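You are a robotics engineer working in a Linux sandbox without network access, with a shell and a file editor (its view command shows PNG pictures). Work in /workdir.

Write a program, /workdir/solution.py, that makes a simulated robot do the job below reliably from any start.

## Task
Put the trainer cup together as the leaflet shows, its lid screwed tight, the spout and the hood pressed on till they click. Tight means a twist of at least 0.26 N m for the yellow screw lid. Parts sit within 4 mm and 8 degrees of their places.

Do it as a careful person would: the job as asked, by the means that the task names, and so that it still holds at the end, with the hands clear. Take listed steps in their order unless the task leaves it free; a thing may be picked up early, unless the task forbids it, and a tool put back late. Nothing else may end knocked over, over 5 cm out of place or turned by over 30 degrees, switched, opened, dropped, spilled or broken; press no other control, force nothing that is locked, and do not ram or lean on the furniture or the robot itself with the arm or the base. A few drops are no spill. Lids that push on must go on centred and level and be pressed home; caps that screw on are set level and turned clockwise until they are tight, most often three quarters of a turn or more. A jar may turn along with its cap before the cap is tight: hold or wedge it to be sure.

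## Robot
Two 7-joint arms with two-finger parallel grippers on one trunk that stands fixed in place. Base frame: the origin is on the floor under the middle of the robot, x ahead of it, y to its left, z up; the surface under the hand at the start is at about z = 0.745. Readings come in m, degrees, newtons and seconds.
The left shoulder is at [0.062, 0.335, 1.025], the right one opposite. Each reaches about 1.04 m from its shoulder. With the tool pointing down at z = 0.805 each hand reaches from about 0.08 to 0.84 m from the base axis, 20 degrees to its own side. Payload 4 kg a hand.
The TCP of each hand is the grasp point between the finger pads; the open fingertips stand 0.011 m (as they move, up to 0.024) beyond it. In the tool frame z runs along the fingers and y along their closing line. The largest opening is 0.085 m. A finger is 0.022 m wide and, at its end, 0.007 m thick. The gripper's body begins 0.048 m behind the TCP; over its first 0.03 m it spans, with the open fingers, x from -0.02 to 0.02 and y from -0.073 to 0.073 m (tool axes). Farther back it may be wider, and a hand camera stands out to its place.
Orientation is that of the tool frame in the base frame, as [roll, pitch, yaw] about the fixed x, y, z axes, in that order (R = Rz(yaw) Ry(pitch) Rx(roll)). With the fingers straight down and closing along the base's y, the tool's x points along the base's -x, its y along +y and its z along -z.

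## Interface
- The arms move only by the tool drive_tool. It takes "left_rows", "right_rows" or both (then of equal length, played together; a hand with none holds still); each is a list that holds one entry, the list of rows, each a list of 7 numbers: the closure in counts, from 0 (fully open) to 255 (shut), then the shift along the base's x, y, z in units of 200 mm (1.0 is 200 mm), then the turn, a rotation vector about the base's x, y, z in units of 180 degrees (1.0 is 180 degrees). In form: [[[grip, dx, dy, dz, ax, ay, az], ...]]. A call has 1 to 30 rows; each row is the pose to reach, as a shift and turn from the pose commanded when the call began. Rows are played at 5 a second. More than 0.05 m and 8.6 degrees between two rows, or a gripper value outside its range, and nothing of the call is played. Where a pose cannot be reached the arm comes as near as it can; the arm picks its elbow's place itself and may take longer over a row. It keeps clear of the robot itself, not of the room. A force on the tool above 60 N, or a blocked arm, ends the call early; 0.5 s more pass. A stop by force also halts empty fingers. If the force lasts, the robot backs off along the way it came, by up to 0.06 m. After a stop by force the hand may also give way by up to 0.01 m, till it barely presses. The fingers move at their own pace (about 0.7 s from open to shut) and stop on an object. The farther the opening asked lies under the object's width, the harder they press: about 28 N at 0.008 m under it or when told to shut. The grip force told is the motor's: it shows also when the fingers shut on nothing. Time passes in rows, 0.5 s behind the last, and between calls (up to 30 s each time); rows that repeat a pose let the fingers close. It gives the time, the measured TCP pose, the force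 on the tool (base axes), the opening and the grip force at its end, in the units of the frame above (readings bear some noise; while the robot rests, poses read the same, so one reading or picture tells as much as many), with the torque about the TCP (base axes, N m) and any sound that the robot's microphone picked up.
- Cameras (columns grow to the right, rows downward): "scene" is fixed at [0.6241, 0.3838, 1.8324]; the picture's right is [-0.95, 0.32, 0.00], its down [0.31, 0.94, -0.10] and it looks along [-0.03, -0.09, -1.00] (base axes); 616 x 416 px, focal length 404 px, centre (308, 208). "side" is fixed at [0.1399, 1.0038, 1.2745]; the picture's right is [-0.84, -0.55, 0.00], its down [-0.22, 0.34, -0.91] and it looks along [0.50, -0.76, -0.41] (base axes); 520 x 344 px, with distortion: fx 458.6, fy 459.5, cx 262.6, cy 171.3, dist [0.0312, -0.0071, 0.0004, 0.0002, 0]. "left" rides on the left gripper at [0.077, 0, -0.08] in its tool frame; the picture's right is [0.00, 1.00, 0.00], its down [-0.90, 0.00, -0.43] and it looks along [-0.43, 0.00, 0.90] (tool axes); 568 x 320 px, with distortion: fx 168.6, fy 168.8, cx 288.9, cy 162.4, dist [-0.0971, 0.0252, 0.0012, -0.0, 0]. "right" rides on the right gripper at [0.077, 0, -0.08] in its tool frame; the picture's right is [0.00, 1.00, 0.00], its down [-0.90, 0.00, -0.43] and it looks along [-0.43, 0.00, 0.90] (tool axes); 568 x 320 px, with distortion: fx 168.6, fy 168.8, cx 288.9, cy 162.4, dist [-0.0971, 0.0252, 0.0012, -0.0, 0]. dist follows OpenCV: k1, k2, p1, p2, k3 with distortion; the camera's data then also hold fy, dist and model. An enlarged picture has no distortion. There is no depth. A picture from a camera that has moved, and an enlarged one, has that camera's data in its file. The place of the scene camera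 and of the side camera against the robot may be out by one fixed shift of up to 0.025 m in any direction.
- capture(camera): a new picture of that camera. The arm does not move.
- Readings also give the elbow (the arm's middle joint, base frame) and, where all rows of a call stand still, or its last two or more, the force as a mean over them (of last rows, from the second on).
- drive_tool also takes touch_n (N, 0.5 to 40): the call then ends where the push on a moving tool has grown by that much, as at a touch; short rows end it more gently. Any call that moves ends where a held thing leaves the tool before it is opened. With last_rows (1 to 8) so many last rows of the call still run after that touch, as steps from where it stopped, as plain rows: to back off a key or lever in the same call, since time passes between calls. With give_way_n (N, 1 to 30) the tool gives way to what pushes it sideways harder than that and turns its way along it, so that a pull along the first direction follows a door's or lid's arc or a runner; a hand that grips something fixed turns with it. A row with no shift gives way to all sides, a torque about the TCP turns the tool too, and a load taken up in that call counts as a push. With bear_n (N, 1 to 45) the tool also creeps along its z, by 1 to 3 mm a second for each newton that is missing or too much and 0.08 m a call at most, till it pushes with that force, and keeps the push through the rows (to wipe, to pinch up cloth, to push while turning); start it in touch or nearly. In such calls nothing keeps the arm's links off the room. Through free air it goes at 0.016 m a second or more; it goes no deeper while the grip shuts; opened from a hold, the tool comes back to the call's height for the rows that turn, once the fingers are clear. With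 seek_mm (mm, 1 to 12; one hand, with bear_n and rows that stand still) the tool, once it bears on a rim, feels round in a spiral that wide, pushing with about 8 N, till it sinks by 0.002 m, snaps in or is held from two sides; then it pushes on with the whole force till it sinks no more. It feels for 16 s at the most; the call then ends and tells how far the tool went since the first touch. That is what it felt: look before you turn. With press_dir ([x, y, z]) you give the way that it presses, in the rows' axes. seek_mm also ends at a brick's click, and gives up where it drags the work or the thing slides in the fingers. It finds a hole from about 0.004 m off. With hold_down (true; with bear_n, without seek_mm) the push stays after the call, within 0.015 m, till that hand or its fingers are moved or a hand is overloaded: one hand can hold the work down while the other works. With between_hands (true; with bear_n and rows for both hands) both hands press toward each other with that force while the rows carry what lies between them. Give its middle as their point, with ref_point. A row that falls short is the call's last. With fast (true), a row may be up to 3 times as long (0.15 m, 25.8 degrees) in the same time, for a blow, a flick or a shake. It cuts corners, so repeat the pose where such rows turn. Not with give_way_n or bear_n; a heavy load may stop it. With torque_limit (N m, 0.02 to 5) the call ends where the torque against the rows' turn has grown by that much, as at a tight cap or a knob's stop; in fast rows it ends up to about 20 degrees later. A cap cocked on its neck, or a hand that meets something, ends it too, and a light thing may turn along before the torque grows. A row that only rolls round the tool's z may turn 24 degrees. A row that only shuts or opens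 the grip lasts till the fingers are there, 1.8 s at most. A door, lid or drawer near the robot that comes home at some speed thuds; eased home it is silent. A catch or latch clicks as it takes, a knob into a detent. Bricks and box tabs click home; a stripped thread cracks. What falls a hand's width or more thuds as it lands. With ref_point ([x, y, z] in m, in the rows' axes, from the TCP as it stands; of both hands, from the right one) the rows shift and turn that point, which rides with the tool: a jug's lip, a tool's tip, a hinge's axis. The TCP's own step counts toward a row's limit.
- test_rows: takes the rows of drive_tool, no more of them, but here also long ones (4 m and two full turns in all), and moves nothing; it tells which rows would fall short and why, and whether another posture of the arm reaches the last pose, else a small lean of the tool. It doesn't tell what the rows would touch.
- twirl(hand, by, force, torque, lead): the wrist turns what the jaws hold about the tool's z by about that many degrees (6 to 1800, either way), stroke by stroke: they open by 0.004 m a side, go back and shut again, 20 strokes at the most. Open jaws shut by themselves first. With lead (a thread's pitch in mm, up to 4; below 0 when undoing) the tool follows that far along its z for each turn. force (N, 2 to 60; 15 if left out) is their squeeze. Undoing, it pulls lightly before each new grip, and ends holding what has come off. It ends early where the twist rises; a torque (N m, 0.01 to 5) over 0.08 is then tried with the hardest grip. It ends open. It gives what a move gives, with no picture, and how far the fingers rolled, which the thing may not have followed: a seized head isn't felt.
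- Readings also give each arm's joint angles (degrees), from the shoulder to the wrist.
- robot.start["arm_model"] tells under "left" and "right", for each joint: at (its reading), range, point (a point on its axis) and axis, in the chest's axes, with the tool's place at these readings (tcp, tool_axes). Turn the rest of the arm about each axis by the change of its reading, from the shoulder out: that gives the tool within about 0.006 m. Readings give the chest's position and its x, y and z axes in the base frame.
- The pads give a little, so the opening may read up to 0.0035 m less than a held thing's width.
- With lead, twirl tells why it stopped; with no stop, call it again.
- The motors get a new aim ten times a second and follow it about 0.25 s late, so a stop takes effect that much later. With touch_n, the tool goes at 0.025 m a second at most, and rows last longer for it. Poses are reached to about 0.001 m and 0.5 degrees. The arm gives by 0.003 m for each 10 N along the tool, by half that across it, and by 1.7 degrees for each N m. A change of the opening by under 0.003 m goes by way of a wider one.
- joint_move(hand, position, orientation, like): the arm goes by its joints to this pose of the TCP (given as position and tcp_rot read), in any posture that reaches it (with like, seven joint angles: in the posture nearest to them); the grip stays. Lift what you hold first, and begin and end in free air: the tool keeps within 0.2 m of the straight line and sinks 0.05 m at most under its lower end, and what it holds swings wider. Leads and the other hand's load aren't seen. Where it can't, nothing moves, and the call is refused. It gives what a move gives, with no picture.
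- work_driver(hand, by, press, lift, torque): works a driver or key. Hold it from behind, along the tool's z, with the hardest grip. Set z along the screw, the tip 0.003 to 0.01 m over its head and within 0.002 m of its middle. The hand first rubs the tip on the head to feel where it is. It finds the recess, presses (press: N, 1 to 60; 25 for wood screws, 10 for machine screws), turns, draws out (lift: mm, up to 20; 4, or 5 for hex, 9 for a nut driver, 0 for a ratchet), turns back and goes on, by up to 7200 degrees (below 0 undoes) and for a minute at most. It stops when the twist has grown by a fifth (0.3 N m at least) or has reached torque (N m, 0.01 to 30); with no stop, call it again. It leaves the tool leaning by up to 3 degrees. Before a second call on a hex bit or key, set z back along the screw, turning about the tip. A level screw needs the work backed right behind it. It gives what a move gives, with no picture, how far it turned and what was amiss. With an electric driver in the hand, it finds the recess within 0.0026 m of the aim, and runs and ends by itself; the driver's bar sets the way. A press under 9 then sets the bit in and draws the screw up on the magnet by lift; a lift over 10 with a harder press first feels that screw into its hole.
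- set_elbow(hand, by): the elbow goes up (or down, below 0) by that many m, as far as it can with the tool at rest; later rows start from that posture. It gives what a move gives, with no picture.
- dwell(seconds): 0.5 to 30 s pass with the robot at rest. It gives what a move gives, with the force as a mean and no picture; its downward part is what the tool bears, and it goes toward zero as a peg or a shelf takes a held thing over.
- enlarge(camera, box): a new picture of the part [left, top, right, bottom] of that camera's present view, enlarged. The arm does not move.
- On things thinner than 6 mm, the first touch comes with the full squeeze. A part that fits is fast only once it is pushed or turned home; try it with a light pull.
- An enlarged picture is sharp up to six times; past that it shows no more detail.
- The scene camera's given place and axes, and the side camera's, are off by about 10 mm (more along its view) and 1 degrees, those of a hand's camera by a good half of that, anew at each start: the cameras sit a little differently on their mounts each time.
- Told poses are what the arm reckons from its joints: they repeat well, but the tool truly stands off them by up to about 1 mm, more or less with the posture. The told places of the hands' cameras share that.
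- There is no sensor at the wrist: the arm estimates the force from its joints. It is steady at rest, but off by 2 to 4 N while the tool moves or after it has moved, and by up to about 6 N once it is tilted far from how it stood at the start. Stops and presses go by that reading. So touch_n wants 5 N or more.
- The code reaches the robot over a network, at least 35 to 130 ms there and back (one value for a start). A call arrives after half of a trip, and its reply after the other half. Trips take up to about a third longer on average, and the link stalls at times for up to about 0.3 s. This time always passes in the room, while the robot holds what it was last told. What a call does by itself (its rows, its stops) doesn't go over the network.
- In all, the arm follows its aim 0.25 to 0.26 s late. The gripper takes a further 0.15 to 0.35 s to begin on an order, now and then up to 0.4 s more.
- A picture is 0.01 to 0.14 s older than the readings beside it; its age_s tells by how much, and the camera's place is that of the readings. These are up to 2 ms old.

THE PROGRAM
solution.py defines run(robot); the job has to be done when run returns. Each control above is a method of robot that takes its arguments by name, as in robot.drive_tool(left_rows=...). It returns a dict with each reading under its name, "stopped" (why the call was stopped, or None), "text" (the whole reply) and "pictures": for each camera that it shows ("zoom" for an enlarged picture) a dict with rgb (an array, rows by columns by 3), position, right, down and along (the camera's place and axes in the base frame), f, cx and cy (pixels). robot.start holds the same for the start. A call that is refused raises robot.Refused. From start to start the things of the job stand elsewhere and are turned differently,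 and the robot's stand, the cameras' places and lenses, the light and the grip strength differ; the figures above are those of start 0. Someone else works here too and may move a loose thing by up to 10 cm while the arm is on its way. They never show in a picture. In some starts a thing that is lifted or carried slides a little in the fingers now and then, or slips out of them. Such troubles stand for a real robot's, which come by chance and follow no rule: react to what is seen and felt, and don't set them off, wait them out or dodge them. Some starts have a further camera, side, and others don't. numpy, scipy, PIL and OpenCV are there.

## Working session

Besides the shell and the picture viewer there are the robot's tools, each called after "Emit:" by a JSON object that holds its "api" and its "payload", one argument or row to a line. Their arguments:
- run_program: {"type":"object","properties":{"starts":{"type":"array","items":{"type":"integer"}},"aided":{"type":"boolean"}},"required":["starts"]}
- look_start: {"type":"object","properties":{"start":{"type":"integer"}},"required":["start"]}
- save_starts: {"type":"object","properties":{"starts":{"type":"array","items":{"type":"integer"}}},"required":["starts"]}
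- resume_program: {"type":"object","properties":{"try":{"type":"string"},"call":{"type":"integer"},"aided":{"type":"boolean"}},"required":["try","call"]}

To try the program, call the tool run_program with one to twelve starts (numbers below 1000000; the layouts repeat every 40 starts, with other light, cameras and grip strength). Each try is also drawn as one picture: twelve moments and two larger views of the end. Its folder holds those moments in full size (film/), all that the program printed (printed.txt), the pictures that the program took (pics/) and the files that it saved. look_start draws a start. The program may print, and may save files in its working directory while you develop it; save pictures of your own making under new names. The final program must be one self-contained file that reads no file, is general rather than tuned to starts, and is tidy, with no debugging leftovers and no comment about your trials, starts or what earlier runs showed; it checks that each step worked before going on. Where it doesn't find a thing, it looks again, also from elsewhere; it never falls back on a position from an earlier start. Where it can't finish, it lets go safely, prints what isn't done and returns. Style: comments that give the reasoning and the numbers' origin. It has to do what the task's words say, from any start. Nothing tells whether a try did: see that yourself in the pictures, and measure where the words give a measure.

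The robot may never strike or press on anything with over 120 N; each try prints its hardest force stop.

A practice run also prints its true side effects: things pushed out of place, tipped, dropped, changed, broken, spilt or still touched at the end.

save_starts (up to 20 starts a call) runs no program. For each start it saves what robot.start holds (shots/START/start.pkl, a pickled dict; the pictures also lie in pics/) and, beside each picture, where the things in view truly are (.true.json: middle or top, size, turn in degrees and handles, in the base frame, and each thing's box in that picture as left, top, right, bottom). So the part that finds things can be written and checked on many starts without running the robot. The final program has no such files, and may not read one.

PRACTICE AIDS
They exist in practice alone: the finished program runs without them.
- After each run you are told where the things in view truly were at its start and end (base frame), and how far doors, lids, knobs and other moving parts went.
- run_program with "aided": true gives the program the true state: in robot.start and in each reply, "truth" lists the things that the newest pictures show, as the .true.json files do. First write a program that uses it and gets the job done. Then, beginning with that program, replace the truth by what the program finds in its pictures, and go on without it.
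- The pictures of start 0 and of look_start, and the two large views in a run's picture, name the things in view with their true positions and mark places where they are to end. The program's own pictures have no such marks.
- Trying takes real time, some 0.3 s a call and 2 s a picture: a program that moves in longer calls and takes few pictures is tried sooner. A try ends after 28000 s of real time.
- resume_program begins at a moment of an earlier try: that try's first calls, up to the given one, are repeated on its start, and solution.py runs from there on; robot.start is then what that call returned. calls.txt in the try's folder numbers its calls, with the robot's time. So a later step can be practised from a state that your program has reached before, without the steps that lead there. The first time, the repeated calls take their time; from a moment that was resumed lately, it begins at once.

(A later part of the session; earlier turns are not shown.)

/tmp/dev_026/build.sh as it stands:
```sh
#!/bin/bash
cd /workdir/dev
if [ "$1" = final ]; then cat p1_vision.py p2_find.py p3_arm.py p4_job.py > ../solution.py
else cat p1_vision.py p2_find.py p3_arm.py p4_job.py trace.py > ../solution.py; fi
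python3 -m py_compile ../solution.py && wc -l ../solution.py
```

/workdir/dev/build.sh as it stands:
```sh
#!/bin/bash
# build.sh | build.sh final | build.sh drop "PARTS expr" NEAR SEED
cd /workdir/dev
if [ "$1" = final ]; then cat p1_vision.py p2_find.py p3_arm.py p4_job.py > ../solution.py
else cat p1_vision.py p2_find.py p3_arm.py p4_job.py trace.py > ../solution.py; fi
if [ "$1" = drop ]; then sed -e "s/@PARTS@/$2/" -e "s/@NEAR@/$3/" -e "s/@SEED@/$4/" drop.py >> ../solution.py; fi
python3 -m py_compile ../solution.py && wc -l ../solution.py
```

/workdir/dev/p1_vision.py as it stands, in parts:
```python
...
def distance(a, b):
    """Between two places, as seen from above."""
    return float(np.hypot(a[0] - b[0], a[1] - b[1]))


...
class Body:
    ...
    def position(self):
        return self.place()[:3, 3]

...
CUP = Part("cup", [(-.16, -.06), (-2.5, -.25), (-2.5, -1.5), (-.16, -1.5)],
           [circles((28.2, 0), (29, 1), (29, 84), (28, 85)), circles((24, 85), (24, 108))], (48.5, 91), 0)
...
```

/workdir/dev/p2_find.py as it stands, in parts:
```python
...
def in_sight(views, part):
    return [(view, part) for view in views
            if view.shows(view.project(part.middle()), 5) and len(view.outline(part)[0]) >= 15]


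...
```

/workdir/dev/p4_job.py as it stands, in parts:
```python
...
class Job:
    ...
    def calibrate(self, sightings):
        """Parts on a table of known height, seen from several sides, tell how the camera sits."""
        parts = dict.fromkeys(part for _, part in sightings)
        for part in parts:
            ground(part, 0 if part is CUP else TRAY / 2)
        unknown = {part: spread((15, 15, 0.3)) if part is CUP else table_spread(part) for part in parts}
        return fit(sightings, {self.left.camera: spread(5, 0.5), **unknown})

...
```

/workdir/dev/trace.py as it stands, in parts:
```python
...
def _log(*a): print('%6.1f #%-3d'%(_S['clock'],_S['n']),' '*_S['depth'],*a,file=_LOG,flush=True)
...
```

```bash
cd /workdir && sed -n 1,420p dev/p4_job.py
```

```text
# ---------------------------------------------------------------- the job

# Places and bearings of the left camera that take in the table from 0.39 m above it. The last
# one looks across the front strip, and its other bearing shows up the camera's mounting error.
SURVEY = [((0.64, 0.55), 30), ((0.64, 0.32), 0), ((0.64, 0.10), -30), ((0.46, 0.06), -90)]
WIDER = [((0.70, 0.70), 45), ((0.42, 0.50), 90), ((0.72, 0.32), 0), ((0.70, -0.08), -40), ((0.40, -0.05), -90)]
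# The right hand waits beyond the table's things, or stands by, nearly level, with its elbow out.
PARKED = pose((0.32, -0.35, 1.0), tool_axes(30)), [0, 5, 0, 120, 0, 60, 30]
STANDBY = pose((0.40, -0.05, 1.0), tool_axes(90, 80)), [-35, 80, -70, 125, 60, -15, 45]
# From this posture the left arm reaches the whole table with its joints far from their ends.
READY = pose((0.48, 0.40, 1.04), tool_axes(10)), [-10, 15, 0, 95, 0, 70, 0]
MATE = {RING: CUP, BASKET: CUP, STRAW: BASKET, SEAL: BASKET, LID: CUP, SPOUT: LID, HOOD: LID}
# How far short of its seat (mm) the hand may be stopped. The fingertips may meet the cup first, and
# the loose parts then drop in by themselves; a part that misses its hole stops much higher.
SHORT = {RING: 8, BASKET: 15, STRAW: 15, SEAL: 4, LID: 3.5, SPOUT: 8, HOOD: 8}
PITCH, TURNS = 4, 540               # the lid's thread: mm a turn, and degrees down to its seat
TIGHT = 0.26                        # N m, from the task
PLAY = 14 * MM                      # how much wider than a part the fingers stand round it
# Where a fallen part is held, and its width there (x, z and width in mm): the ring by a handle.
SIDE_GRIP = {CUP: (0, 70, 58), RING: (56.3, 25, 7.5), BASKET: (0, 28, 38), STRAW: (0, 78, 11.2),
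             SEAL: (0, 7.5, 47.6), LID: (0, 16, 58.6), SPOUT: (0, 7, 28.7), HOOD: (0, 17, 54)}
# From this lean a part surely drops onto its foot. It is well short of the part's tipping angle.
STEADY = {CUP: 0, RING: 0, BASKET: 0, STRAW: 0, SEAL: 75, LID: 30, SPOUT: 30, HOOD: 30}
LEAFLET = np.array([np.cos(np.radians(36)), 0, -np.sin(np.radians(36))])    # it leans back so far


def grip_pose(part, bearing, tilt=0):
    """The TCP's pose with the part's axis 8 mm inside the pads, and their end at part.tips."""
    T = part.place()
    axes = turn(-righting(T)) @ tool_axes(bearing, tilt)
    height = part.tips + 8 * MM * np.cos(np.radians(tilt)) + 6 * MM * abs(np.sin(np.radians(tilt)))
    return pose(carry(T, UP * height) - axes[:, 2] * (fingertip(part.width) - 8 * MM), axes)


def slant_of(T):
    """The tilt that the tool needs to hold a part upright, given the part's pose in the tool."""
    return np.degrees(np.arctan2(T[0, 2], -T[2, 2]))


def best_rest(part, slant):
    """The least lean at which a part held so comes to rest, and the tool's tilt for letting it go.

    Beyond 60 degrees the hand's body nears the table, and beyond -45 its camera.
    """
    for most in (60, 75):
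        if -46 < slant < most + STEADY[part] + 1:
            return 0, min(slant, most)
    rests = [(rest, slant - np.sign(slant) * rest) for rest in (LYING[part], 180)]
    return next(rest for rest in rests if rest[0] == 180 or part is not SEAL and -46 < rest[1] < 76)


def overhead(T):
    """The pose at the height where the arm can swing freely."""
    return moved(T, UP * max(READY[0][2, 3] - T[2, 3], 0))


def held_spread(part):
    """The pads fix a part along their closing line; across it, it may slide and swing."""
    return spread((4, 0.4, 4), (1.5 if part in (SEAL, RING) else 0.6, 6, 6 if part is RING else 0))


def hold_pose(back, handles=0):
    """The right hand `back` from its hold on the cup, midway up the gaps inside the handles."""
    axes = tool_axes(90 + handles, 80)      # 10 degrees down keeps the wrist off the table
    return pose(CUP.position() + UP * 63 * MM - axes[:, 2] * (6 * MM + back), axes)


def stack():
    return [part for part in PARTS if part is CUP or part.carrier is CUP]


def stack_top():
    return max(carry(part.place(), part.points)[:, 2].max() for part in stack())


def askew():
    """Degrees by which the handles are off square to the bear, which lies toward the cup's -y."""
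    return wrap(heading(RING.place()[:3, 0]) - heading(CUP.place()[:3, 0]), 180)


class Job:
    def __init__(self, robot):
        self.robot, self.left, self.right = robot, Arm(robot, "left"), Arm(robot, "right")
        self.left.other, self.right.other = self.right, self.left
        self.fixtures = []          # columns that are not parts: the straw's peg
        self.views = []             # the first survey
        self.sightings = []         # the parts in it
        self.site = None            # where the cup is put together
        self.watching = False       # whether the right hand is beside the cup
        self.cup_ready = False      # whether the cup stands on its site with its bear to the right
        self.turned = 0             # degrees that the lid has been turned
        self.seated = [CUP]         # parts that have been seen in their places
        self.fast = set()           # parts that are screwed tight or have clicked

    # ------------------------------------------------------------ getting about

    def columns(self, without=None):
        return self.fixtures + [column(carry(part.place(), piece)) for part in PARTS for piece in part.pieces
                                if part.known and part is not without and part.carrier is not self.left]

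    def right_columns(self):
        """The right hand, from its fingers to its wrist, while it is low over the table."""
        sizes = [(0, 0.05, 0.03), (0.08, 0.08, 0.12), (0.16, 0.055, 0.09), (0.24, 0.05, 0.06), (0.32, 0.06, 0.08)]
        places = [carry(self.right.goal, -back * UP) for back, _, _ in sizes]
        return [[x, y, radius, z + above] for (x, y, z), (_, radius, above) in zip(places, sizes) if self.watching]

    def travel(self, target, rest=2):
        """Empty, the left hand keeps above any loose part, seen or not."""
        floor = TABLE + (RIM if self.left.load() else 0.10)
        self.left.travel(target, self.columns() + self.right_columns(), floor, rest)

    def rise(self):
        left = self.left
        left.aim(left.pose)
        high = overhead(left.goal)
        left.drive(moved(left.goal, UP * 0.02), step=0.01)
        left.drive(moved(high, left.shortfall(high)))

    def withdraw(self):
        """Takes the left hand straight up and away, and its arm into its best posture."""
        self.rise()
        self.left.swing(*READY)

    def swoop(self, T):
        """Comes down to a tilted pose from above, as only a move by the joints sets the elbow's place."""
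        left, swivel = self.left, self.left.swivel_for(T, overhead(T))
        if swivel is None:
            raise Trouble("the left arm cannot get there")
        self.rise()
        left.swing(overhead(T), left.posture(overhead(T), swivel))
        left.move(T, step=0.03, rest=3)

    def park_right(self):
        if self.watching:
            self.right.travel(STANDBY[0], self.columns(), TABLE, rest=0)
            self.watching = False
            self.right.swing(*PARKED)

    def watch(self):
        """Brings the right camera to where it sees the whole cup from the side."""
        if not self.watching:
            self.right.swing(*STANDBY)
            self.watching = True
        target = hold_pose(0.10)
        if distance(target[:3, 3], self.right.position()) > 0.01:
            self.right.set_fingers(CUP.radius * 2 + 10 * MM, wait=False)
            self.right.travel(target, self.columns(), TABLE, rest=3)

    def over_cup(self, bearing, rest=2):
        self.travel(pose([*CUP.position()[:2], stack_top() + 0.045], tool_axes(bearing)), rest)

    # ------------------------------------------------------------ finding things

    def overlook(self, place, bearing, height=0.39):
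        axes = tool_axes(bearing, 8)
        # Farther out stands the leaflet, and farther to the right the other hand.
        lens = np.clip(place[0], 0.33, 0.72), max(place[1], -0.13), TABLE + height
        self.travel(pose(lens - axes @ self.left.mount[:3, 3], axes), rest=3)

    def survey(self, places):
        views = []
        for (x, y), bearing in places:
            self.overlook((x, y), bearing)
            views += [self.left.look(), self.left.look(np.array([x - 0.03, y, TABLE]), 0.22)]
        return views

    def calibrate(self, sightings):
        """Parts on a table of known height, seen from several sides, tell how the camera sits."""
        parts = dict.fromkeys(part for _, part in sightings)
        for part in parts:
            ground(part, 0 if part is CUP else TRAY / 2)
        unknown = {part: spread((15, 15, 0.3)) if part is CUP else table_spread(part) for part in parts}
        return fit(sightings, {self.left.camera: spread(5, 0.5), **unknown})

    def explore(self):
        self.right.swing(*PARKED)
        self.left.swing(*READY)
        self.views = self.survey(SURVEY)
        self.left.camera.balance(self.views)
        found = [part for part in PARTS if part is not STRAW and locate(part, self.views, guesses(part, self.views))]
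        if len(found) < 3:
            raise Trouble("the parts are not on the table")
        self.sightings = [sighting for part in found for sighting in in_sight(self.views, part)]
        self.calibrate(self.sightings)
        for part in PARTS:
            if not part.known and not locate(part, self.views, guesses(part, self.views)):
                self.search(part)
        self.fixtures = [[*STRAW.position()[:2], 4 * MM, TABLE + 0.04]]

    def search(self, part):
        """Looks for a part near its last place, on the cup, and then over the whole table."""
        x, y = part.position()[:2]
        nearby = [((x + 0.12, y + 0.03), 15), ((x + 0.06, y - 0.08), -45)]
        last, part.lost = part.place(), True
        self.park_right()
        self.left.set_fingers(OPEN, wait=False)
        for places in [nearby] * part.known + [WIDER, SURVEY]:
            views = self.survey(places)
            poses = guesses(part, views, any_way=True)
            for _ in range(2):
                if part.lost and locate(part, views, poses, any_way=True):
                    poses = [T for T in poses if distance(T[:3, 3], part.position()) > 0.03]
                    self.examine(part, part.middle())
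            if part.lost and places is nearby and part is not CUP and self.site is not None:
                self.examine(part, self.seat(part) + UP * part.height / 2, self.perches(part, last))
            if not part.lost:
                return self.withdraw()
        part.put(last)
        raise Trouble(f"the {part.name} is nowhere to be seen")

    def perches(self, part, last):
        """Poses in which a part may have dropped onto the cup: into its seat, or cocked above it."""
        seated = pose(self.seat(part), turn(righting(last)) @ last[:3, :3])
        lift, tilts = (0.047, (6, 15)) if part is STRAW else (0.008, (12, 30))      # the straw on the basket's floor
        return [seated] + [moved(seated, UP * lift, turn(UP * side) @ (tilt, 0, 0), carry(seated, UP * min(part.tips, 0.05)))
                           for tilt in tilts for side in range(0, 360, 60)]

    def examine(self, part, middle, perches=()):
        """Enlarged, slanting views from four sides tell just how a lost part lies, if it is there."""
        views = []
        for aside in ((0.06, -0.22, 0), (0.18, 0, 0), (0.06, 0.22, 0), (-0.07, 0.03, 0)):
            self.overlook(middle + aside, 0, 0.32)
            views.append(self.left.look(middle, part.size + 0.04))
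        poses = perches or [T for T in guesses(part, views, any_way=True) if distance(T[:3, 3], middle) < part.size + 0.05]
        part.lost = locate(part, views, poses, any_way=True, carrier=CUP if perches else None) < 0.5

    def close_up(self, part):
        return self.left.look(part.middle(), part.size + 8 * MM)

    def measure(self, part, reaches=(8, 4, 2, 1)):
        """A close look at a part that stands free. False if it is not where it was."""
        before, loose = part.pose, part.carrier is None
        if loose and part is not STRAW:
            ground(part, TRAY / 2)
        if fit([(self.close_up(part), part)], {part: table_spread(part) if loose else spread(3, 5)}, reaches)[0] < 0.5:
            part.pose = before
            return False
        if loose:
            ground(part, 0, TRAY)
        return True

    def glance(self, around):
        """A wide look for things near a place that someone has moved. Returns the view."""
        view = self.left.look()
        for part in PARTS:
            if part.carrier is None and part is not STRAW and not part.lost and distance(part.position(), around) < 0.25:
                before = part.pose
                poses = [T for T in guesses(part, [view]) if distance(T[:3, 3], before[:3, 3]) < 0.15]
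                if locate(part, [view], poses) and distance(part.position(), before[:3, 3]) < 0.012:
                    part.pose = before
        return view

    # ------------------------------------------------------------ picking up

    def rims(self, view, around):
        """Columns along the trays' rims near a place: where the wood ends at something pale."""
        grid = level_grid(around[:2] - 0.06, around[:2] + 0.06, 2 * MM, TABLE + RIM * 0.7)
        coloured = np.any([view.mask(part) for part in PARTS if part is not STRAW], 0)
        pale = ~view.wood() & ~grown(coloured, 3) & (view.rgb.min(-1) > 0.25 * np.median(view.rgb))
        pale = cv2.morphologyEx(np.uint8(view.at(pale, grid) > 0.5), cv2.MORPH_OPEN, np.ones((3, 3)))
        wood = cv2.morphologyEx(np.uint8(view.at(view.wood(), grid) > 0.5), cv2.MORPH_OPEN, np.ones((3, 3)))
        return [[x, y, 1.5 * MM, TABLE + RIM] for x, y, _ in grid[(pale > 0) & grown(wood, 3)][::2]]

    def plan_grip(self, part, extra=(), blocked=()):
        """The grip with the most room round the hand, tilted only as far as reach and room demand; or None."""
        columns = self.columns(without=part)[len(self.fixtures) * (part is STRAW):] + list(extra)
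        if part is RING:
            columns += [column(carry(part.place(), piece)) for piece in part.pieces[1:]]
        columns = [c for c in columns if distance(c, part.position()) < 0.25]
        cup = [column(carry(p.place(), piece)) for p in stack() if p is not part for piece in p.pieces]
        behind = np.array([max(part.position()[0] + 0.035, 0.65), 0, TABLE])    # the leaflet may begin here
        points, outward = hand_points(part.width + PLAY), heading(part.position() - self.left.shoulder)
        best = (-np.inf, None)
        for tilt, aside in product(range(-30, 51, 10), range(-150, 151, 10)):
            grip = grip_pose(part, outward + aside, tilt)
            hand = carry(grip, points)
            if room(hand, cup, 1) > -2 * MM and self.left.reaches(grip, moved(grip, UP * 0.09)):
                free = min(room(hand, columns, 0.012), ((behind - hand[points[:, 2] < -0.045]) @ LEAFLET).min())
                failed = sum(abs(wrap(outward + aside - bearing, 180)) < 35 for bearing in blocked)
                score = free / MM - max(0.2 * tilt, -0.5 * tilt) - 0.02 * abs(aside) - 5 * (abs(aside) > 120) - 15 * failed
                best = max(best, (score, grip), key=lambda choice: choice[0])
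        return best[1]

    def pick(self, part):
        left, blocked = self.left, []
        for _ in range(8):
            self.stand_up(part)
            grip = self.plan_grip(part)
            crowded = room(carry(grip, hand_points(OPEN)), self.right_columns(), 1) < 0.04
            if part.carrier is None and (crowded or distance(self.right.reading("elbow"), grip[:3, 3]) < 0.3):
                self.park_right()
            left.set_fingers(part.width + PLAY, wait=False)
            self.travel(moved(grip, UP * 0.09))
            before = part.position()
            view = self.glance(before)
            left.aim(left.pose)
            if distance(part.position(), before) > 0.02:
                continue
            if not self.measure(part):
                part.lost = True
                continue
            grip = self.plan_grip(part, self.rims(view, part.position()) if part.tips < RIM else [], blocked)
            if grip is None:
                continue
            if abs(wrap(bearing_of(grip) - left.bearing)) > 25:
                self.travel(moved(grip, UP * 0.09), rest=0)
            left.move(moved(grip, UP * 0.07), moved(grip, UP * (part.height - part.tips + 8 * MM)), step=0.03)
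            if left.drive(grip, step=5 * MM, rest=2, touch_n=6):
                blocked.append(bearing_of(grip))
            elif self.close_on(part):
                return
            left.move(moved(left.goal, UP * 0.06), step=0.025)
        raise Trouble(f"the {part.name} could not be picked up")

    def close_on(self, part):
        """A last look, since the part may have been moved; then the fingers shut and lift it."""
        left = self.left
        if not self.measure(part, (6, 3, 1.5, 1)):
            return False
        wanted = grip_pose(part, bearing_of(left.pose), slant_of(inverse(left.pose) @ part.place()))
        error = wanted[:3, 3] - left.position()
        if np.linalg.norm(error) > 8 * MM:
            return False
        if np.linalg.norm(error) > 1.2 * MM:
            left.drive(moved(left.goal, error), step=5 * MM, rest=1, touch_n=6)
        if not left.grasp(part.width):
            left.set_fingers(part.width + PLAY)
            return False
        part.put(part.place(), left)
        part.pose = moved(part.pose, (0, -carry(part.pose, part.pivot)[1], 0))      # the pads centre it
        left.move(moved(left.goal, UP * (0.05 if part is STRAW else 0.02)), step=0.012)
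        return True

    # ------------------------------------------------------------ putting down

    def upright(self, part, foot, bearing):
        """The left hand's pose, with that bearing, that stands the held part upright on `foot`."""
        T = moved(self.left.pose, vector=righting(part.place()))
        T = moved(T, vector=UP * (bearing - bearing_of(T)))
        return moved(T, foot - carry(T, part.pose[:3, 3]))

    def choose_bearing(self, part, foot):
        """The fingers should close about along y, which the camera at the side judges worst."""
        bearings = np.arange(-165, 150, 15)
        if part is RING:    # its handles go along x, square to the bear
            level = moved(self.left.pose, vector=righting(part.place()))
            bearing = bearing_of(level) - heading(level[:3, :3] @ part.pose[:3, 0])
            bearings = wrap(bearing + np.array([0, 180]) + 10) - 10
        poses = [self.upright(part, foot, bearing) for bearing in bearings]
        cost = [20 * self.left.strain(T) + abs(wrap(bearing, 180)) + abs(bearing) / 6 for bearing, T in zip(bearings, poses)]
        return bearings[np.argmin(cost)]

    def release(self, part, carrier=None):
        self.left.set_fingers(self.left.width + PLAY)
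        part.put(part.place(), carrier)

    def bare_wood(self, low, high):
        """A grid on the table, and how far the bare wood reaches round each of its points."""
        grid = level_grid(low, high, 4 * MM, TABLE)
        wood = np.any([view.at(view.wood(), grid) > 0.5 for view in self.views], 0)
        wood = cv2.morphologyEx(np.uint8(wood), cv2.MORPH_CLOSE, np.ones((3, 3)))
        return grid, cv2.distanceTransform(np.pad(wood, 1), cv2.DIST_L2, 5)[1:-1, 1:-1] * 4 * MM

    def choose_spot(self, part):
        """The hand's pose that rests the held part on bare wood, where it is easy to take again."""
        left, columns = self.left, self.columns()
        if self.site is not None:       # the cup's site and the right hand's way to it stay free
            columns += [[self.site[0], self.site[1] - back, 0.06, TABLE + 0.01] for back in np.arange(0, 0.5, 0.05)]
        tilt = best_rest(part, slant_of(part.pose))[1]
        points = np.vstack([hand_points(left.width + PLAY), carry(part.pose, part.points[::3])])
        grid, bare = (values[::7, ::7] for values in self.bare_wood((0.1, -0.25), (0.7, 0.9)))
        choices = []
        for (spot, wood), bearing in product(zip(grid[bare > 0.03], bare[bare > 0.03]), range(-120, 121, 20)):
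            if 0.3 < distance(spot, left.shoulder) < 0.56:
                T = pose(axes=tool_axes(bearing, tilt))
                T = moved(T, spot - carry(T @ part.pose, UP * part.height / 2))
                T = moved(T, UP * (TABLE - carry(T, points)[:, 2].min()))
                free = room(np.vstack([carry(T, points), carry(T @ pose(-0.05 * UP), points)]), columns, 0.03)
                if free > 0.005 and carry(T, points)[:, 0].max() < 0.68:
                    choices.append((3 * free + room(spot[None], columns, 0.1) + min(wood, 0.08)
                                    - 0.1 * distance(spot, part.position()), T))
        for _, T in sorted(choices, key=lambda choice: -choice[0]):
            if left.swivel_for(T, moved(T, UP * 0.024), overhead(T)) is not None:
                return T
        raise Trouble(f"there is no free place for the {part.name}")

    def set_down(self, part):
        """Puts the held part down on a free spot, as nearly upright as its hold allows."""
        left, T = self.left, self.choose_spot(part)
        self.swoop(moved(T, UP * 0.024))
        left.drive(moved(T, -UP * MM), step=4 * MM, rest=1, touch_n=6)
        self.release(part)
        left.move(left.goal @ pose(-0.05 * UP), step=0.015)
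        self.withdraw()

    # ------------------------------------------------------------ righting a fallen part

    def plan_side_grip(self, part, failed):
        """The TCP's pose in a fallen part's frame: with room, and turning it as far up as can be."""
        x, z, width = np.multiply(SIDE_GRIP[part], MM)
        columns = [c for c in self.columns(without=part) if distance(c, part.position()) < 0.4]
        points, shut, floor = hand_points(width + PLAY), hand_points(width), part.lowest() + 0.5 * MM
        rolls, sides = ((90, -90), (x, -x)) if part is RING else (range(0, 360, 10), (0,))
        # Where on the pads it is held (mm along the tool's x, and from their end): flat things near a corner.
        holds = [(0, 8), (0, 4)] + [(7, 3.5), (-7, 3.5)] * (part in (SEAL, SPOUT))
        choices = []
        for side, roll, slant, (across, depth) in product(sides, rolls, range(-135, 181, 15), holds):
            axes = tool_axes(roll, slant)
            grip = pose((side, 0, z) - axes @ (across * MM, 0, fingertip(width) - depth * MM), axes)
            T = part.place() @ grip
            if T[2, 2] < -0.6 and abs(T[2, 1]) < 0.4 and carry(T, shut)[:, 2].min() > floor:
                free = room(np.vstack([carry(T, points), carry(T @ pose(-0.09 * UP), points)]), columns, 0.008)
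                rest, tilt = best_rest(part, slant)
                again = sum(np.linalg.norm(turn_vector(T[:3, :3] @ other[:3, :3].T)) < 20 for other in failed)
                awkward = (abs(tilt) + 180 - lean(T)) / 20 + 0.3 * max(tilt - 60, 0) + 20 * abs(T[2, 1])
                if free > 0:
                    choices.append((free / MM + depth / 2 - rest / 5 - awkward - 12 * again, grip))
        for _, grip in sorted(choices, key=lambda choice: -choice[0]):
            T = part.place() @ grip
```

```bash
cd /workdir && sed -n 420,810p dev/p4_job.py
```

```text
            T = part.place() @ grip
            if self.left.swivel_for(T, T @ pose(-0.09 * UP), overhead(T @ pose(-0.09 * UP))) is not None:
                return grip
        raise Trouble(f"there is no room to take the {part.name}")

    def turn_over(self, part, failed):
        """Takes a part from its side and puts it down further up. It has to be found again then."""
        left, width = self.left, SIDE_GRIP[part][2] * MM
        grip = self.plan_side_grip(part, failed)
        left.set_fingers(width + PLAY, wait=False)
        self.swoop(part.place() @ grip @ pose(-0.09 * UP))
        part.lost = True
        if fit([(self.close_up(part), part)], {part: spread((6, 6, 0), (0, 0, 3))})[0] < 0.4:
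            return self.withdraw()
        left.aim(left.pose)
        left.move(part.place() @ grip @ pose(-0.06 * UP), step=0.02)
        left.drive(part.place() @ grip, step=5 * MM, rest=2, touch_n=6)
        if left.grasp(width):
            part.put(part.place(), left)
            return self.set_down(part)
        failed.append(part.place() @ grip)
        left.set_fingers(width + PLAY)
        left.move(left.goal @ pose(-0.05 * UP), step=0.02)
        self.withdraw()

    def stand_up(self, part):
        """Finds a part that is lost, and rights it or moves it till it can be taken from above."""
        failed = []
        for _ in range(7):
            if part.lost:
                self.search(part)
            if not part.fallen() and self.plan_grip(part) is not None:
                return
            self.park_right()
            if part is RING and RING.carrier is None and distance(RING.middle(), CUP.position()) < 0.1:
                self.cup_ready = False      # the bare cup is the easier one to take away
                self.pick(CUP)
                self.set_down(CUP)
                RING.lost = True
            else:
                self.turn_over(part, failed)
        raise Trouble(f"the {part.name} could not be stood up")

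    # ------------------------------------------------------------ the cup

    def choose_site(self):
        """Bare wood near the robot, with room for the right hand to come in from the right."""
        grid, free = self.bare_wood((0.10, -0.05), (0.65, 0.50))
        for x, y, radius, _ in self.columns(without=CUP):
            free = np.minimum(free, np.hypot(grid[..., 0] - x, np.minimum(grid[..., 1] - y, 0)) - radius)
        x, y = grid[..., 0], grid[..., 1]
        score = np.minimum(free, 0.12) - 0.1 * np.abs(y - 0.21)
        score[(x < 0.275) | (x > 0.48) | (y < 0.15) | (y > 0.28)] = -1      # where both arms work well
        best = np.unravel_index(score.argmax(), score.shape)
        if free[best] < 0.045:
            raise Trouble("there is no free place for the cup")
        return grid[best]

    def place_cup(self):
        """Stands the cup on its site, sets both cameras by it, and turns its bear to the right."""
        left, right = self.left, self.right
        if CUP.carrier is left or CUP.lost or self.site is None or distance(CUP.position(), self.site) > 0.03:
            if CUP.carrier is not left:
                self.pick(CUP)
            self.site = self.choose_site()
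            bearing = self.choose_bearing(CUP, self.site)
            self.travel(self.upright(CUP, self.site + UP * 0.024, bearing))
            left.drive(self.upright(CUP, self.site - UP * 0.015, bearing), step=4 * MM, touch_n=6)
            self.release(CUP)
        CUP.put(pose([*CUP.position()[:2], TABLE]))
        sightings = [sighting for sighting in self.sightings if sighting[1] is not CUP]
        for bearing in (-100, 80):
            self.over_cup(bearing, rest=3)
            sightings.append((left.look(CUP.middle(), 0.07), CUP))
        if fit(sightings[-1:], {CUP: table_spread(CUP)})[0] < 0.5 or min(self.calibrate(sightings)[-2:]) < 0.5:
            CUP.lost = True
            raise Trouble("the cup is not where it was put")
        CUP.put(pose([*CUP.position()[:2], TABLE]))
        self.watch()
        right.camera.balance([right.look(CUP.position(), 0.06)])
        if fit([(right.look(CUP.middle(), 0.075), CUP)], {right.camera: spread(5, 0.5)}, (12, 6, 3, 1.5, 1))[0] < 0.5:
            raise Trouble("the right camera does not see the cup")
        self.face_bear()
        self.cup_ready = True

    def bear_angle(self):
        """Degrees from the cup's -y side to the bear on its label, or None if that is not in view."""
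        view = self.right.look(CUP.middle(), 0.07)
        if fit([(view, CUP)], {CUP: spread((2, 1, 0))})[0] < 0.4:
            raise Trouble("the cup is not where it was")
        # The bear is 60 degrees wide and 22 to 54 mm up; it fills 0.3 of this patch.
        angle, height = np.meshgrid(np.radians(np.arange(-60, 61)), np.arange(20, 56) * MM)
        surface = np.dstack([CUP.radius * np.sin(angle), -CUP.radius * np.cos(angle), height]) + CUP.position()
        brown = view.at(view.chroma()[..., 0] > 0.3, surface) > 0.5
        if brown.mean() < 0.02:
            return None
        middle = np.degrees(angle[brown].mean())
        return middle + np.sign(middle) * 100 * max(0.26 - brown.mean(), 0)     # part may be round the side

    def face_bear(self):
        """Turns the bear to the right camera, so that the right hand can get between the handles."""
        left = self.left
        for _ in range(7):
            angle = self.bear_angle()
            if angle is not None and abs(angle) < 4:
                return
            angle = 150 if angle is None else angle
            grip = grip_pose(CUP, angle / 2 - 10)
            left.set_fingers(CUP.width + PLAY, wait=False)
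            if left.pose[2, 3] > grip[2, 3] + 0.01:
                self.over_cup(bearing_of(grip), rest=0)
                if left.drive(grip, step=5 * MM, rest=1, touch_n=6):
                    raise Trouble("the left hand cannot get round the cup")
            else:
                left.roll(bearing_of(grip) - left.bearing)
            left.grasp(CUP.width)
            left.roll(-angle)
            left.set_fingers(CUP.width + PLAY)
        raise Trouble("the cup's bear label was not found")

    def read_cup_turn(self):
        """False if the bear is too far round the side to be read well."""
        angle = self.bear_angle()
        if angle is not None:
            CUP.put(pose(CUP.position(), turn(UP * angle)))
        return angle is not None and abs(angle) < 15

    def find_cup(self):
        """Finds the cup again, with all that is on it, by the colour of its topmost part."""
        top, ringed, before = [part for part in self.seated if part is not STRAW][-1], RING in self.seated, CUP.pose
        x, y = CUP.position()[:2]
        grid = level_grid((x - 0.15, y - 0.15), (x + 0.15, y + 0.15), 2 * MM, carry(top.place(), top.pivot)[2])
        for place in (((x + 0.14, y + 0.03), 0), ((x + 0.08, y + 0.12), 60)):
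            view = self.survey([place])[0]
            patch = view.at(view.mask(top), grid) > 0.5
            if patch.sum() < 30:
                continue
            centre = np.append(np.median(grid[patch], 0)[:2], TABLE)
            view, fits = self.left.look(centre + UP * 0.07, 0.10), []
            yaws = sorted(range(-75, 91, 15), key=abs) if ringed else [0]
            for guess in [before] + [pose(centre, turn(UP * yaw) @ before[:3, :3]) for yaw in yaws]:
                CUP.put(guess)
                shares = fit(in_sight([view], top) + in_sight([view], RING) * ringed or [(view, CUP)],
                             {CUP: spread((15, 15, 0), (0, 0, 8))}, (20, 12, 6, 3, 1.5))
                fits.append((np.mean(shares), CUP.pose))
                if min(shares) > 0.7:
                    break
            share, CUP.pose = max(fits, key=lambda choice: choice[0])
            if share > 0.5:
                return True
        CUP.pose = before
        return False

    # ------------------------------------------------------------ joining a part to the cup

    def compare(self, part, limits):
        """Fits the part and the cup in both cameras at once, so that the cameras' errors cancel."""
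        cameras = [self.left.camera, self.right.camera]
        before = {body: body.pose for body in (*cameras, CUP, part)}
        foot = part.position()
        low, high = TABLE + 0.045, max(foot[2] + min(part.height, 0.06), stack_top()) + 0.01
        views = [self.right.look(np.append(foot[:2], (low + high) / 2), max((high - low) / 2, 0.045)),
                 self.left.look((part.middle() * 2 + CUP.middle()) / 3, max(part.radius + 0.025, 0.055))]
        sightings = [(view, p) for p in [part] + [p for p in stack() if p not in (part, STRAW)] for view in views]
        unknown = {part: limits, CUP: spread((3, 3, 0), (0, 0, 0 if part is RING else 3)),
                   **{camera: spread(0.4, 0.15) for camera in cameras}}
        side, above, cup = refit(sightings, unknown, part)
        seen = side > 0.5 and above > 0.3 and cup > 0.4
        for body in cameras if seen else before:
            body.pose = before[body]
        return seen

    def seat_height(self, part):
        return part.seat + (PITCH * MM * max(TURNS - self.turned, 0) / 360 if part is LID else 0)

    def seat(self, part):
        """Where the part's foot comes to rest when it is put on."""
        return np.append(MATE[part].position()[:2], TABLE + self.seat_height(part))

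    def offer(self, part, nudge):
        """Lines the held part up above its seat and lowers it. True if it went all the way."""
        left = self.left
        lift = UP * (stack_top() + 0.008 - self.seat(part)[2] - (0.048 if part is RING else 0))
        bearing = self.choose_bearing(part, self.seat(part))
        # It comes in higher at first, as it may have slid down in the fingers.
        self.travel(self.upright(part, self.seat(part) + lift + UP * 0.012, bearing), rest=3)
        self.watch()
        if part is RING and not self.read_cup_turn():
            self.cup_ready = False
            raise Trouble("the cup has turned")
        for look in range(5):
            if not self.compare(part, held_spread(part)):
                raise Trouble(f"the {part.name} or the cup is not where it should be")
            left.aim(left.pose)
            if part is RING:
                bearing -= askew()
            off, tilt = distance(part.position(), self.seat(part) + nudge), lean(part.place())
            left.move(self.upright(part, self.seat(part) + lift + nudge, bearing), step=0.01, rest=2)
            if look and off < 2 * MM and tilt < 2:
                break
        home = self.upright(part, self.seat(part) + nudge, bearing)
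        left.clicked = False
        left.drive(moved(home, -UP * 4 * MM), step=5 * MM, touch_n=6)
        if not left.holds():
            raise Trouble(f"the {part.name} has left the fingers")
        down = left.pose[2, 3] - home[2, 3] < SHORT[part] * MM
        return self.press(part, down) if part in (SPOUT, HOOD) else down

    def press(self, part, down):
        """Presses a part that is down on its seat harder and harder, till it clicks."""
        left = self.left
        for force in (12, 20, 28):
            if down and not left.clicked:
                left.drive(left.goal, rest=4, bear_n=force)
        if left.clicked:
            self.fast.add(part)
        left.drive(left.pose)
        return left.clicked

    def sits(self, part):
        """Whether the part, let go, is in its place: well within the task's 4 mm and 8 degrees."""
        self.over_cup(self.left.bearing)
        self.watch()
        if part in (RING, LID):
            self.read_cup_turn()
        tilt = 0.5 if part is STRAW else 2.5     # only the straw's top shows, and its collar lies flat
        seen = self.compare(part, spread((2, 1.2, 3), (tilt, tilt, 6 if part is RING else 0)))
        miss, slack = part.position() - self.seat(part), 1.6 if part in self.fast else 1
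        good = (seen and np.hypot(*miss[:2]) < 3 * MM * slack and abs(miss[2]) < 2.5 * MM * slack
                and lean(part.place()) < 4 * slack and (part is not RING or abs(askew()) < 5))
        if good:
            self.seated.append(part)
        return good

    def join(self, part):
        if part.lost:
            self.stand_up(part)
        if part.carrier is CUP and self.sits(part):
            return
        if part in self.fast:       # pulling at it would lift the whole cup
            raise Trouble(f"the {part.name} has clicked, but is not seen in its place")
        if not self.cup_ready:
            self.place_cup()
        if part.carrier is not self.left:
            self.pick(part)
        # Further tries are shifted along y, which the cameras judge worst.
        if not any(self.offer(part, np.array([0, nudge * MM, 0])) for nudge in (0, 1.2, -1.2, 2.4, -2.4)):
            raise Trouble(f"the {part.name} does not go on")
        self.release(part, CUP)
        if part in self.fast:
            part.put(pose(self.seat(part)), CUP)
        if not self.sits(part):
            raise Trouble(f"the {part.name} does not sit right")

    # ------------------------------------------------------------ screwing the lid on

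    def let_cup_go(self):
        if self.right.closure == 255:
            self.right.set_fingers(CUP.radius * 2 + 10 * MM)
            self.right.move(moved(self.right.goal, -0.10 * self.right.goal[:3, 2]), step=0.02, rest=2)

    def hold_cup(self):
        right, handles = self.right, wrap(heading(RING.place()[:3, 0]), 180)
        right.move(hold_pose(0.10, handles), hold_pose(0.04, handles), step=0.02)
        if right.drive(hold_pose(0, handles), step=5 * MM, rest=1, touch_n=8):
            right.move(hold_pose(0.10, handles), step=0.02)
            raise Trouble("the right hand cannot get round the cup")
        right.set_fingers(0)
        if abs(right.reading("opening") - 2 * CUP.radius) > 3.5 * MM:
            raise Trouble("the right hand has not got hold of the cup")

    def run_down(self):
        """Spins the lid down its thread, to 15 degrees before the seat."""
        left = self.left
        while self.turned < TURNS - 20:
            reply = left.call("twirl", hand="left", by=TURNS - 15 - self.turned, force=20, torque=TIGHT, lead=PITCH)
            self.turned += reply["fingers rolled"]
            left.aim(left.pose)
            left.bearing = left.unwound(left.pose)
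            if reply["fingers rolled"] < 5:
                raise Trouble("the lid has jammed on its thread")
        if left.bearing < -60:
            left.roll(-left.bearing)

    def twist(self):
        """The torque on the left hand, with some offset. One reading is 0.15 N m off, so it takes five."""
        return np.mean([self.left.call("dwell", seconds=0.5)["left_torque"][2] for _ in range(5)])

    def tighten(self):
        """Turns on in steps that add 0.2 N m at most, to twice the twist asked or till a grip slips.

        A weak grip lets the cup slip not far above TIGHT, so the hand also presses it on the table.
        """
        left = self.left
        left.set_fingers(0)
        slack, twists = [self.twist()], [0] * 8
        while left.bearing > -150:
            left.move(moved(left.goal, vector=-5 * UP), bear_n=3.5)
            self.turned += 5
            if self.turned < TURNS:
                slack.append(self.twist())
                continue
            twists.append(self.twist() - np.mean(slack))
            if np.mean(twists[-2:]) > 2 * TIGHT or np.mean(twists[-8:]) > 1.2 * TIGHT:
                return True
        return np.mean(twists[-8:]) > TIGHT - 0.05      # the offset is known no better

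    def screw(self):
        left = self.left
        if LID not in self.fast:
            bearing = heading(CUP.position() - left.shoulder) + BENDS[2]    # the wrist's longest way clockwise
            self.over_cup(bearing, rest=0)
            self.watch()
            self.read_cup_turn()
            if not self.compare(LID, spread((1, 1, 2))):
                raise Trouble("the cup is not where it was")
            self.hold_cup()
            left.set_fingers(LID.width + PLAY, wait=False)
            if left.drive(grip_pose(LID, bearing), step=5 * MM, rest=1, touch_n=6):
                raise Trouble("the left hand cannot get round the lid")
            self.run_down()
            if self.tighten():
                self.fast.add(LID)
            LID.pose = pose([*LID.pose[:2, 3], LID.seat])
            left.set_fingers(LID.width + PLAY)
            self.let_cup_go()
            self.withdraw()
        if LID not in self.fast:
            raise Trouble("the lid does not get tight")
        if not self.sits(LID):
            raise Trouble("the lid is tight but not down on its seat")

    # ------------------------------------------------------------ the order of work

    def recover(self, let_go):
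        """After a mishap: gets both hands clear, and looks where the cup is now."""
        left, part = self.left, self.left.load()
        left.aim(left.pose)
        self.right.aim(self.right.pose)
        if part and not left.holds():           # it has slipped out
            part.put(pose([*part.position()[:2], TABLE], part.place()[:3, :3]))
            part.lost = True
        elif part in self.fast:
            self.release(part, CUP)
        elif not part and left.reading("opening") > left.asked() + 3 * MM:
            left.set_fingers(left.reading("opening") + PLAY)
        self.let_cup_go()
        self.withdraw()
        self.park_right()
        if left.load() and (let_go or part.lost or part is RING and not self.cup_ready):
            self.set_down(part)
        if self.cup_ready and not left.load():
            self.find_cup()

    def steps(self):
        yield "finding the parts", self.explore
        yield "standing the cup", self.place_cup
        for part in PARTS[1:]:
            yield f"putting on the {part.name}", lambda part=part: self.join(part)
            if part is LID:
                yield "tightening the lid", self.screw

    def work(self):
        """Takes each step, up to five times. Returns the names of the steps that are not done."""
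        steps = list(self.steps())
        for index, (name, step) in enumerate(steps):
            for attempt in range(5):
                try:
                    if attempt:     # a first mishap is no reason to give up a good grip
                        self.recover(let_go=attempt > 1)
                    step()
                    break
                except (Trouble, self.robot.Refused) as trouble:
                    print(f"While {name}: {trouble}.")
            else:
                return [name for name, _ in steps[index:]]
        return []


def run(robot):
    job = Job(robot)
    left_over = job.work()
    try:
        job.recover(let_go=True) if left_over else job.withdraw()
        job.park_right()
    except (Trouble, robot.Refused) as trouble:
        print("Clearing the hands:", trouble)
    print("Not done: " + ", ".join(left_over) if left_over else "The trainer cup is together.")
```

```bash
cd /workdir && cat dev/trace.py && cat dev/drop.py && cat dev/ev.sh dev/sum.sh
```

```text
# ================================================================ DEV TRACE (not in the final file)
import pickle as _pk, time as _tm, traceback as _tb, os as _os
_N={'cup':'blue trainer cup','handle ring':'orange handle ring','fruit basket':'green fruit basket','straw':'white inner straw','seal ring':'pink seal ring','screw lid':'yellow screw lid','spout':'teal spout','hood':'purple hood'}
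_T={}; _S={'clock':0,'n':0,'depth':0,'fits':0}; _LOG=open('trace.txt','w'); _FITS=[]
np.set_printoptions(precision=1,suppress=True,linewidth=220)
def _log(*a): print('%6.1f #%-3d'%(_S['clock'],_S['n']),' '*_S['depth'],*a,file=_LOG,flush=True)
def _nm(x):
    if isinstance(x,Part): return x.name
    if isinstance(x,np.ndarray): return str((x[:3,3]*1000).round())+' b%.0f'%bearing_of(x)+' t%.0f'%(180-lean(x)) if x.shape==(4,4) else str(x*1000)
    return repr(x)[:40]
class _Robot:
    def __init__(s,r): s._r=r; s.start=r.start; s.Refused=r.Refused
    def __getattr__(s,k):
        def f(**kw):
            try: r=getattr(s._r,k)(**kw)
            except s._r.Refused as e: _log('REFUSED',k,e); raise
            _S['n']+=1; _S['clock']=r.get('clock',_S['clock'])
            for t in r.get('truth') or []: _T[t['name']]=dict(t,n=_S['n'])
            notes=[l[:150] for l in r['text'].split('\n') if not l.startswith(('clock','left_','right_','chest','left joints allow','right joints allow','taken','stopped'))]
            if k=='dwell': _S.setdefault('tq',[]).append((r['left_torque'][2],r['right_torque'][2]))
            if k=='dwell' and len(_S['tq'])==5: _log('tq',(np.mean(_S['tq'],0)*100).round(),(np.std(_S['tq'],0)*100).round()); _S['tq']=[]
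            if k!='enlarge' and k!='dwell':
                h='left' if 'left_rows' in kw or kw.get('hand')=='left' else 'right'
                _log('.',k[:5],h[0],len(kw.get(h+'_rows',[[]])[0]),{a:b for a,b in kw.items() if a in('touch_n','bear_n','torque_limit')} or '',np.array(r[h+'_position'])*1000,'o%.1f g%.0f'%(r[h+'_opening']*1000,r[h+'_gripper_force']),'F',np.array(r[h+'_ft_force']),'q',np.array(r[h+'_joint angles']).round().astype(int),('el %s'%(np.array(r['right_elbow'])*100).round() if h=='right' else ''),(r['stopped'] or '')[:90],notes or '')
            return r
        return f
def _err(p):
    t=_T.get(_N[p.name])
    if t is None or t['n']<_S['n']-5: return ''
    return 'err%s tilt %.1f/%s'%((p.middle()-t['centre'])*1000,lean(p.place()),t['tilt'])+(' yaw %.1f/%s'%(heading(p.place()[:3,0]),t['yaw']) if p in (RING,CUP) else '')
def _overlay(view,parts):
    im=np.clip(view.rgb,0,255).astype('u1').copy()
    for part in parts:
        p,uv,n=view.outline(part); o,seen=view.edges(part,uv,n,4)
        for q,a,s in zip(uv,o,seen):
            cv2.circle(im,tuple(map(int,q*8)),8,(0,255,0) if s and abs(a)<1.2 else (255,255,0) if s and abs(a)<2.5 else (255,0,0),-1,cv2.LINE_AA,3)
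    return im
_fit=fit
def fit(sightings,unknown,reaches=(8,4,2,1)):
    if _S.get('quiet'): return _fit(sightings,unknown,reaches)
    return _report(sightings,unknown,_fit(sightings,unknown,reaches))
def _report(sightings,unknown,shares,note=''):
    _S['fits']+=1
    views=list(dict.fromkeys(v for v,_ in sightings))
    _log('FIT',_S['fits'],' '.join('%s%.2f'%(p.name.split()[-1][:2],s) for (v,p),s in zip(sightings,shares))+note)
    for b in unknown:
        if isinstance(b,Camera): _log('     cam',b.pose[:3,3]*1000,turn_vector(b.pose[:3,:3])*10)
        else: _log('     ',b.name,b.position()*1000,'lean %.1f'%lean(b.place()),_err(b),('held %s %s'%(carry(b.pose,b.pivot)*1000,np.degrees(b.pose[:2,2])) if isinstance(b.carrier,Arm) else ''))
    _os.makedirs('fits',exist_ok=True)
    cv2.imwrite('fits/%03d.jpg'%_S['fits'],np.hstack([cv2.copyMakeBorder(i,0,330-i.shape[0],0,0,0) for i in [_overlay(v,[p for w,p in sightings if w is v]) for v in views]])[...,::-1])
    return shares
_refit=refit
def refit(sightings,unknown,part):
    _S['quiet']=True; t0=_tm.time()
    try: r=_refit(sightings,unknown,part)
    finally: _S['quiet']=False
    _report(sightings,unknown,r,' %.1fs'%(_tm.time()-t0)); return r
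_locate=locate
def locate(part,views,*a,**k):
    _S['quiet']=True
    try: r=_locate(part,views,*a,**k)
    finally: _S['quiet']=False
    _log('locate',part.name,r,part.position()*1000,'lean %.0f'%lean(part.place()),_err(part),(_T.get(_N[part.name]) or {}).get('centre') if k.get('any_way') else ''); return r
_View=View.__init__
def _vi(s,picture,camera,fingers):
    _View(s,picture,camera,fingers)
    _FITS.append(dict(n=_S['n'],zoom=picture,mount=camera.pose,cast=camera.cast,fingers=fingers,truth=dict(_T),parts={p.name:p.place() for p in PARTS}))
View.__init__=_vi
def _wrap(name):
    f=getattr(Job,name)
    def g(s,*a,**k):
        _log('>',name,*[_nm(x) for x in a if not isinstance(x,(list,View))]); _S['depth']+=1
        try:
            r=f(s,*a,**k)
        except Exception as e:
            _S['depth']-=1; _log('! ',name,repr(e)[:200]); raise
        _S['depth']-=1
        if r is not None and not isinstance(r,(list,View)): _log('<',name,_nm(r))
        return r
    setattr(Job,name,g)
for _k in ('explore','search','pick','plan_grip','close_on','stand','choose_site','bear_angle','offer','press','sits','join','screw','twist','park_right','recover','tighten','place_cup','face_bear','withdraw','find_cup','examine','turn_over','set_down','plan_side_grip','choose_spot'):
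    if hasattr(Job,_k): _wrap(_k)
_run=run
def run(robot):
    t0=_tm.time()
    try: _run(_Robot(robot))
    except Exception: _log(_tb.format_exc()); print(_tb.format_exc()[-600:])
    _pk.dump(_FITS,open('views.pkl','wb')); print('real %.0f cpu %.0f'%(_tm.time()-t0,_tm.process_time()))


# ================================================================ DEV ONLY: forced drops, to practise the recovery
_START=int(_os.getcwd().split('start')[-1]); _rng=np.random.default_rng(_START+@SEED@)
_PENDING=set(@PARTS@); _NEAR=@NEAR@
_travel0=Arm.travel; _play0=Arm.play
def _travel1(s,*a,**k):
    p=s.load()
    if p and p.name in _PENDING: _PENDING.discard(p.name); _S['armed']=p
    return _travel0(s,*a,**k)
def _play1(s,poses,**o):
    p=_S.pop('armed',None)
    if p:
        d=np.array([distance(T[:3,3],poses[-1][:3,3]) for T in poses])
        if _rng.random()<_NEAR: k=int(np.argmax(d<_rng.uniform(.0,.06)))-2
        else: k=int(_rng.integers(0,len(poses)-2))
        _S['drop']=[max(k,0),p,s.width]
    return _play0(s,poses,**o)
Arm.travel=_travel1; Arm.play=_play1
_get0=_Robot.__getattr__
def _get1(s,k):
    f=_get0(s,k)
    def g(**kw):
        if k=='drive_tool' and _S.get('drop'):
            rows=kw['left_rows'][0]; n,p,w=_S['drop']
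            if n>=len(rows): _S['drop'][0]-=len(rows); return f(**kw)
            _S['drop']=None; shut=rows[0][0]; wide=int(255*(1-(w+.006)/OPEN))
            r=f(left_rows=[[[wide if i>=n else shut,*row[1:]] for i,row in enumerate(rows[:n+3])]])
            r=f(left_rows=[[[wide,0,0,0,0,0,0]]*5+[[shut,0,0,0,0,0,0]]*2])
            _log('FORCED DROP',p.name,np.array(r['left_position'])*1000); r['stopped']='stopped (forced drop of %s)'%p.name
            return r
        return f(**kw)
    return g
_Robot.__getattr__=_get1
#!/bin/bash
# events only
grep -E "FORCED|! |turn_over|plan_side_grip \[|choose_spot \[|> join|> search|< examine|locate.*\] *$|REFUSED|< close_on|< sits|find_cup [TF]" /workdir/runs/$1/trace.txt | grep -v -E "! +(join|pick|offer|turn_over|place_cup|recover|stand) " | sed -e 's/  */ /g' -e 's/\[ /[/g' | cut -c1-${W:-150}
#!/bin/bash
# condensed trace: sum.sh RUN [from-regex]
grep -v -e "cam \[" -e " tq " -e "twist" -e "< plan_grip" -e "> plan_grip" /workdir/runs/$1/trace.txt | awk "/${2:-.}/{p=1} p" | sed -e 's/  */ /g' -e 's/\[ /[/g' | cut -c1-${W:-170}
```

```bash
cd /workdir && python3 - <<'EOF'
import re
p='dev/p4_job.py'; s=open(p).read()
s=s.replace("""        self.sightings = []         # the parts in it
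""","""        self.first = {}             # where it showed each part
""")
s=s.replace("""        self.sightings = [sighting for part in found for sighting in in_sight(self.views, part)]
        self.calibrate(self.sightings)
""","""        self.calibrate([sighting for part in found for sighting in in_sight(self.views, part)])
        self.first = {part: part.position() for part in found if part is not CUP}
""")
s=s.replace("""        sightings = [sighting for sighting in self.sightings if sighting[1] is not CUP]
""","""        unmoved = [part for part, place in self.first.items() if not part.lost and distance(part.position(), place) < 0.01]
        sightings = [sighting for part in unmoved for sighting in in_sight(self.views, part)]
""")
open(p,'w').write(s)
p='dev/trace.py'; s=open(p).read()
s=s.replace("'close_on','stand',","'close_on','stand_up','swoop',")
s=s.replace("_log('locate',part.name,r,","_log('locate',part.name,'%.2f'%r,")
open(p,'w').write(s)
EOF
dev/build.sh
```

```text
1739 ../solution.py
```

Emit:
{"api": "run_program", "payload": {
  "starts": [121],
  "aided": true
}}

```text
start 121: the program ran to its end; ended at 201 s after 101 calls; force stops 0; side effects: none; picture: runs/037_start121/film.png
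truly, at the start (base frame, m): blue trainer cup middle [0.5, 0.177, 0.799], turned 128.0 degrees; orange handle ring middle [0.449, 0.526, 0.775], turned 132.0 degrees; green fruit basket middle [0.431, 0.314, 0.777], turned -128.0 degrees; white inner straw middle [0.579, 0.424, 0.813], turned 77.0 degrees; pink seal ring middle [0.43, 0.0, 0.753], turned 15.0 degrees; yellow screw lid middle [0.553, -0.116, 0.767], turned 50.0 degrees; teal spout middle [0.417, 0.15, 0.763], turned 75.0 degrees; purple hood middle [0.606, -0.03, 0.772], turned 90.0 degrees; cream tray middle [0.545, 0.478, 0.764], turned -103.0 degrees; white tray middle [0.561, 0.015, 0.751], turned -90.0 degrees
truly, at the end (base frame, m): blue trainer cup middle [0.577, 0.283, 0.799], turned 46.0 degrees; orange handle ring middle [0.449, 0.526, 0.775], turned 132.0 degrees; green fruit basket middle [0.431, 0.314, 0.777], turned -128.0 degrees; white inner straw middle [0.579, 0.424, 0.813], turned 77.0 degrees; pink seal ring middle [0.43, 0.0, 0.753], turned 15.0 degrees; yellow screw lid middle [0.553, -0.116, 0.767], turned 50.0 degrees; teal spout middle [0.417, 0.15, 0.763], turned 75.0 degrees; purple hood middle [0.606, -0.03, 0.772], turned 90.0 degrees; cream tray middle [0.545, 0.478, 0.764], turned -103.0 degrees; trainer cup leaflet middle [0.794, 0.23, 0.878], turned -90.0 degrees
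While standing the cup: there is no free place for the cup.
While standing the cup: there is no free place for the cup.
While standing the cup: there is no free place for the cup.
While standing the cup: there is no free place for the cup.
While standing the cup: there is no free place for the cup.
Not done: standing the cup, putting on the handle ring, putting on the fruit basket, putting on the straw, putting on the seal ring, putting on the screw lid, tightening the lid, putting on the spout, putting on the hood
real 232 cpu 17
```

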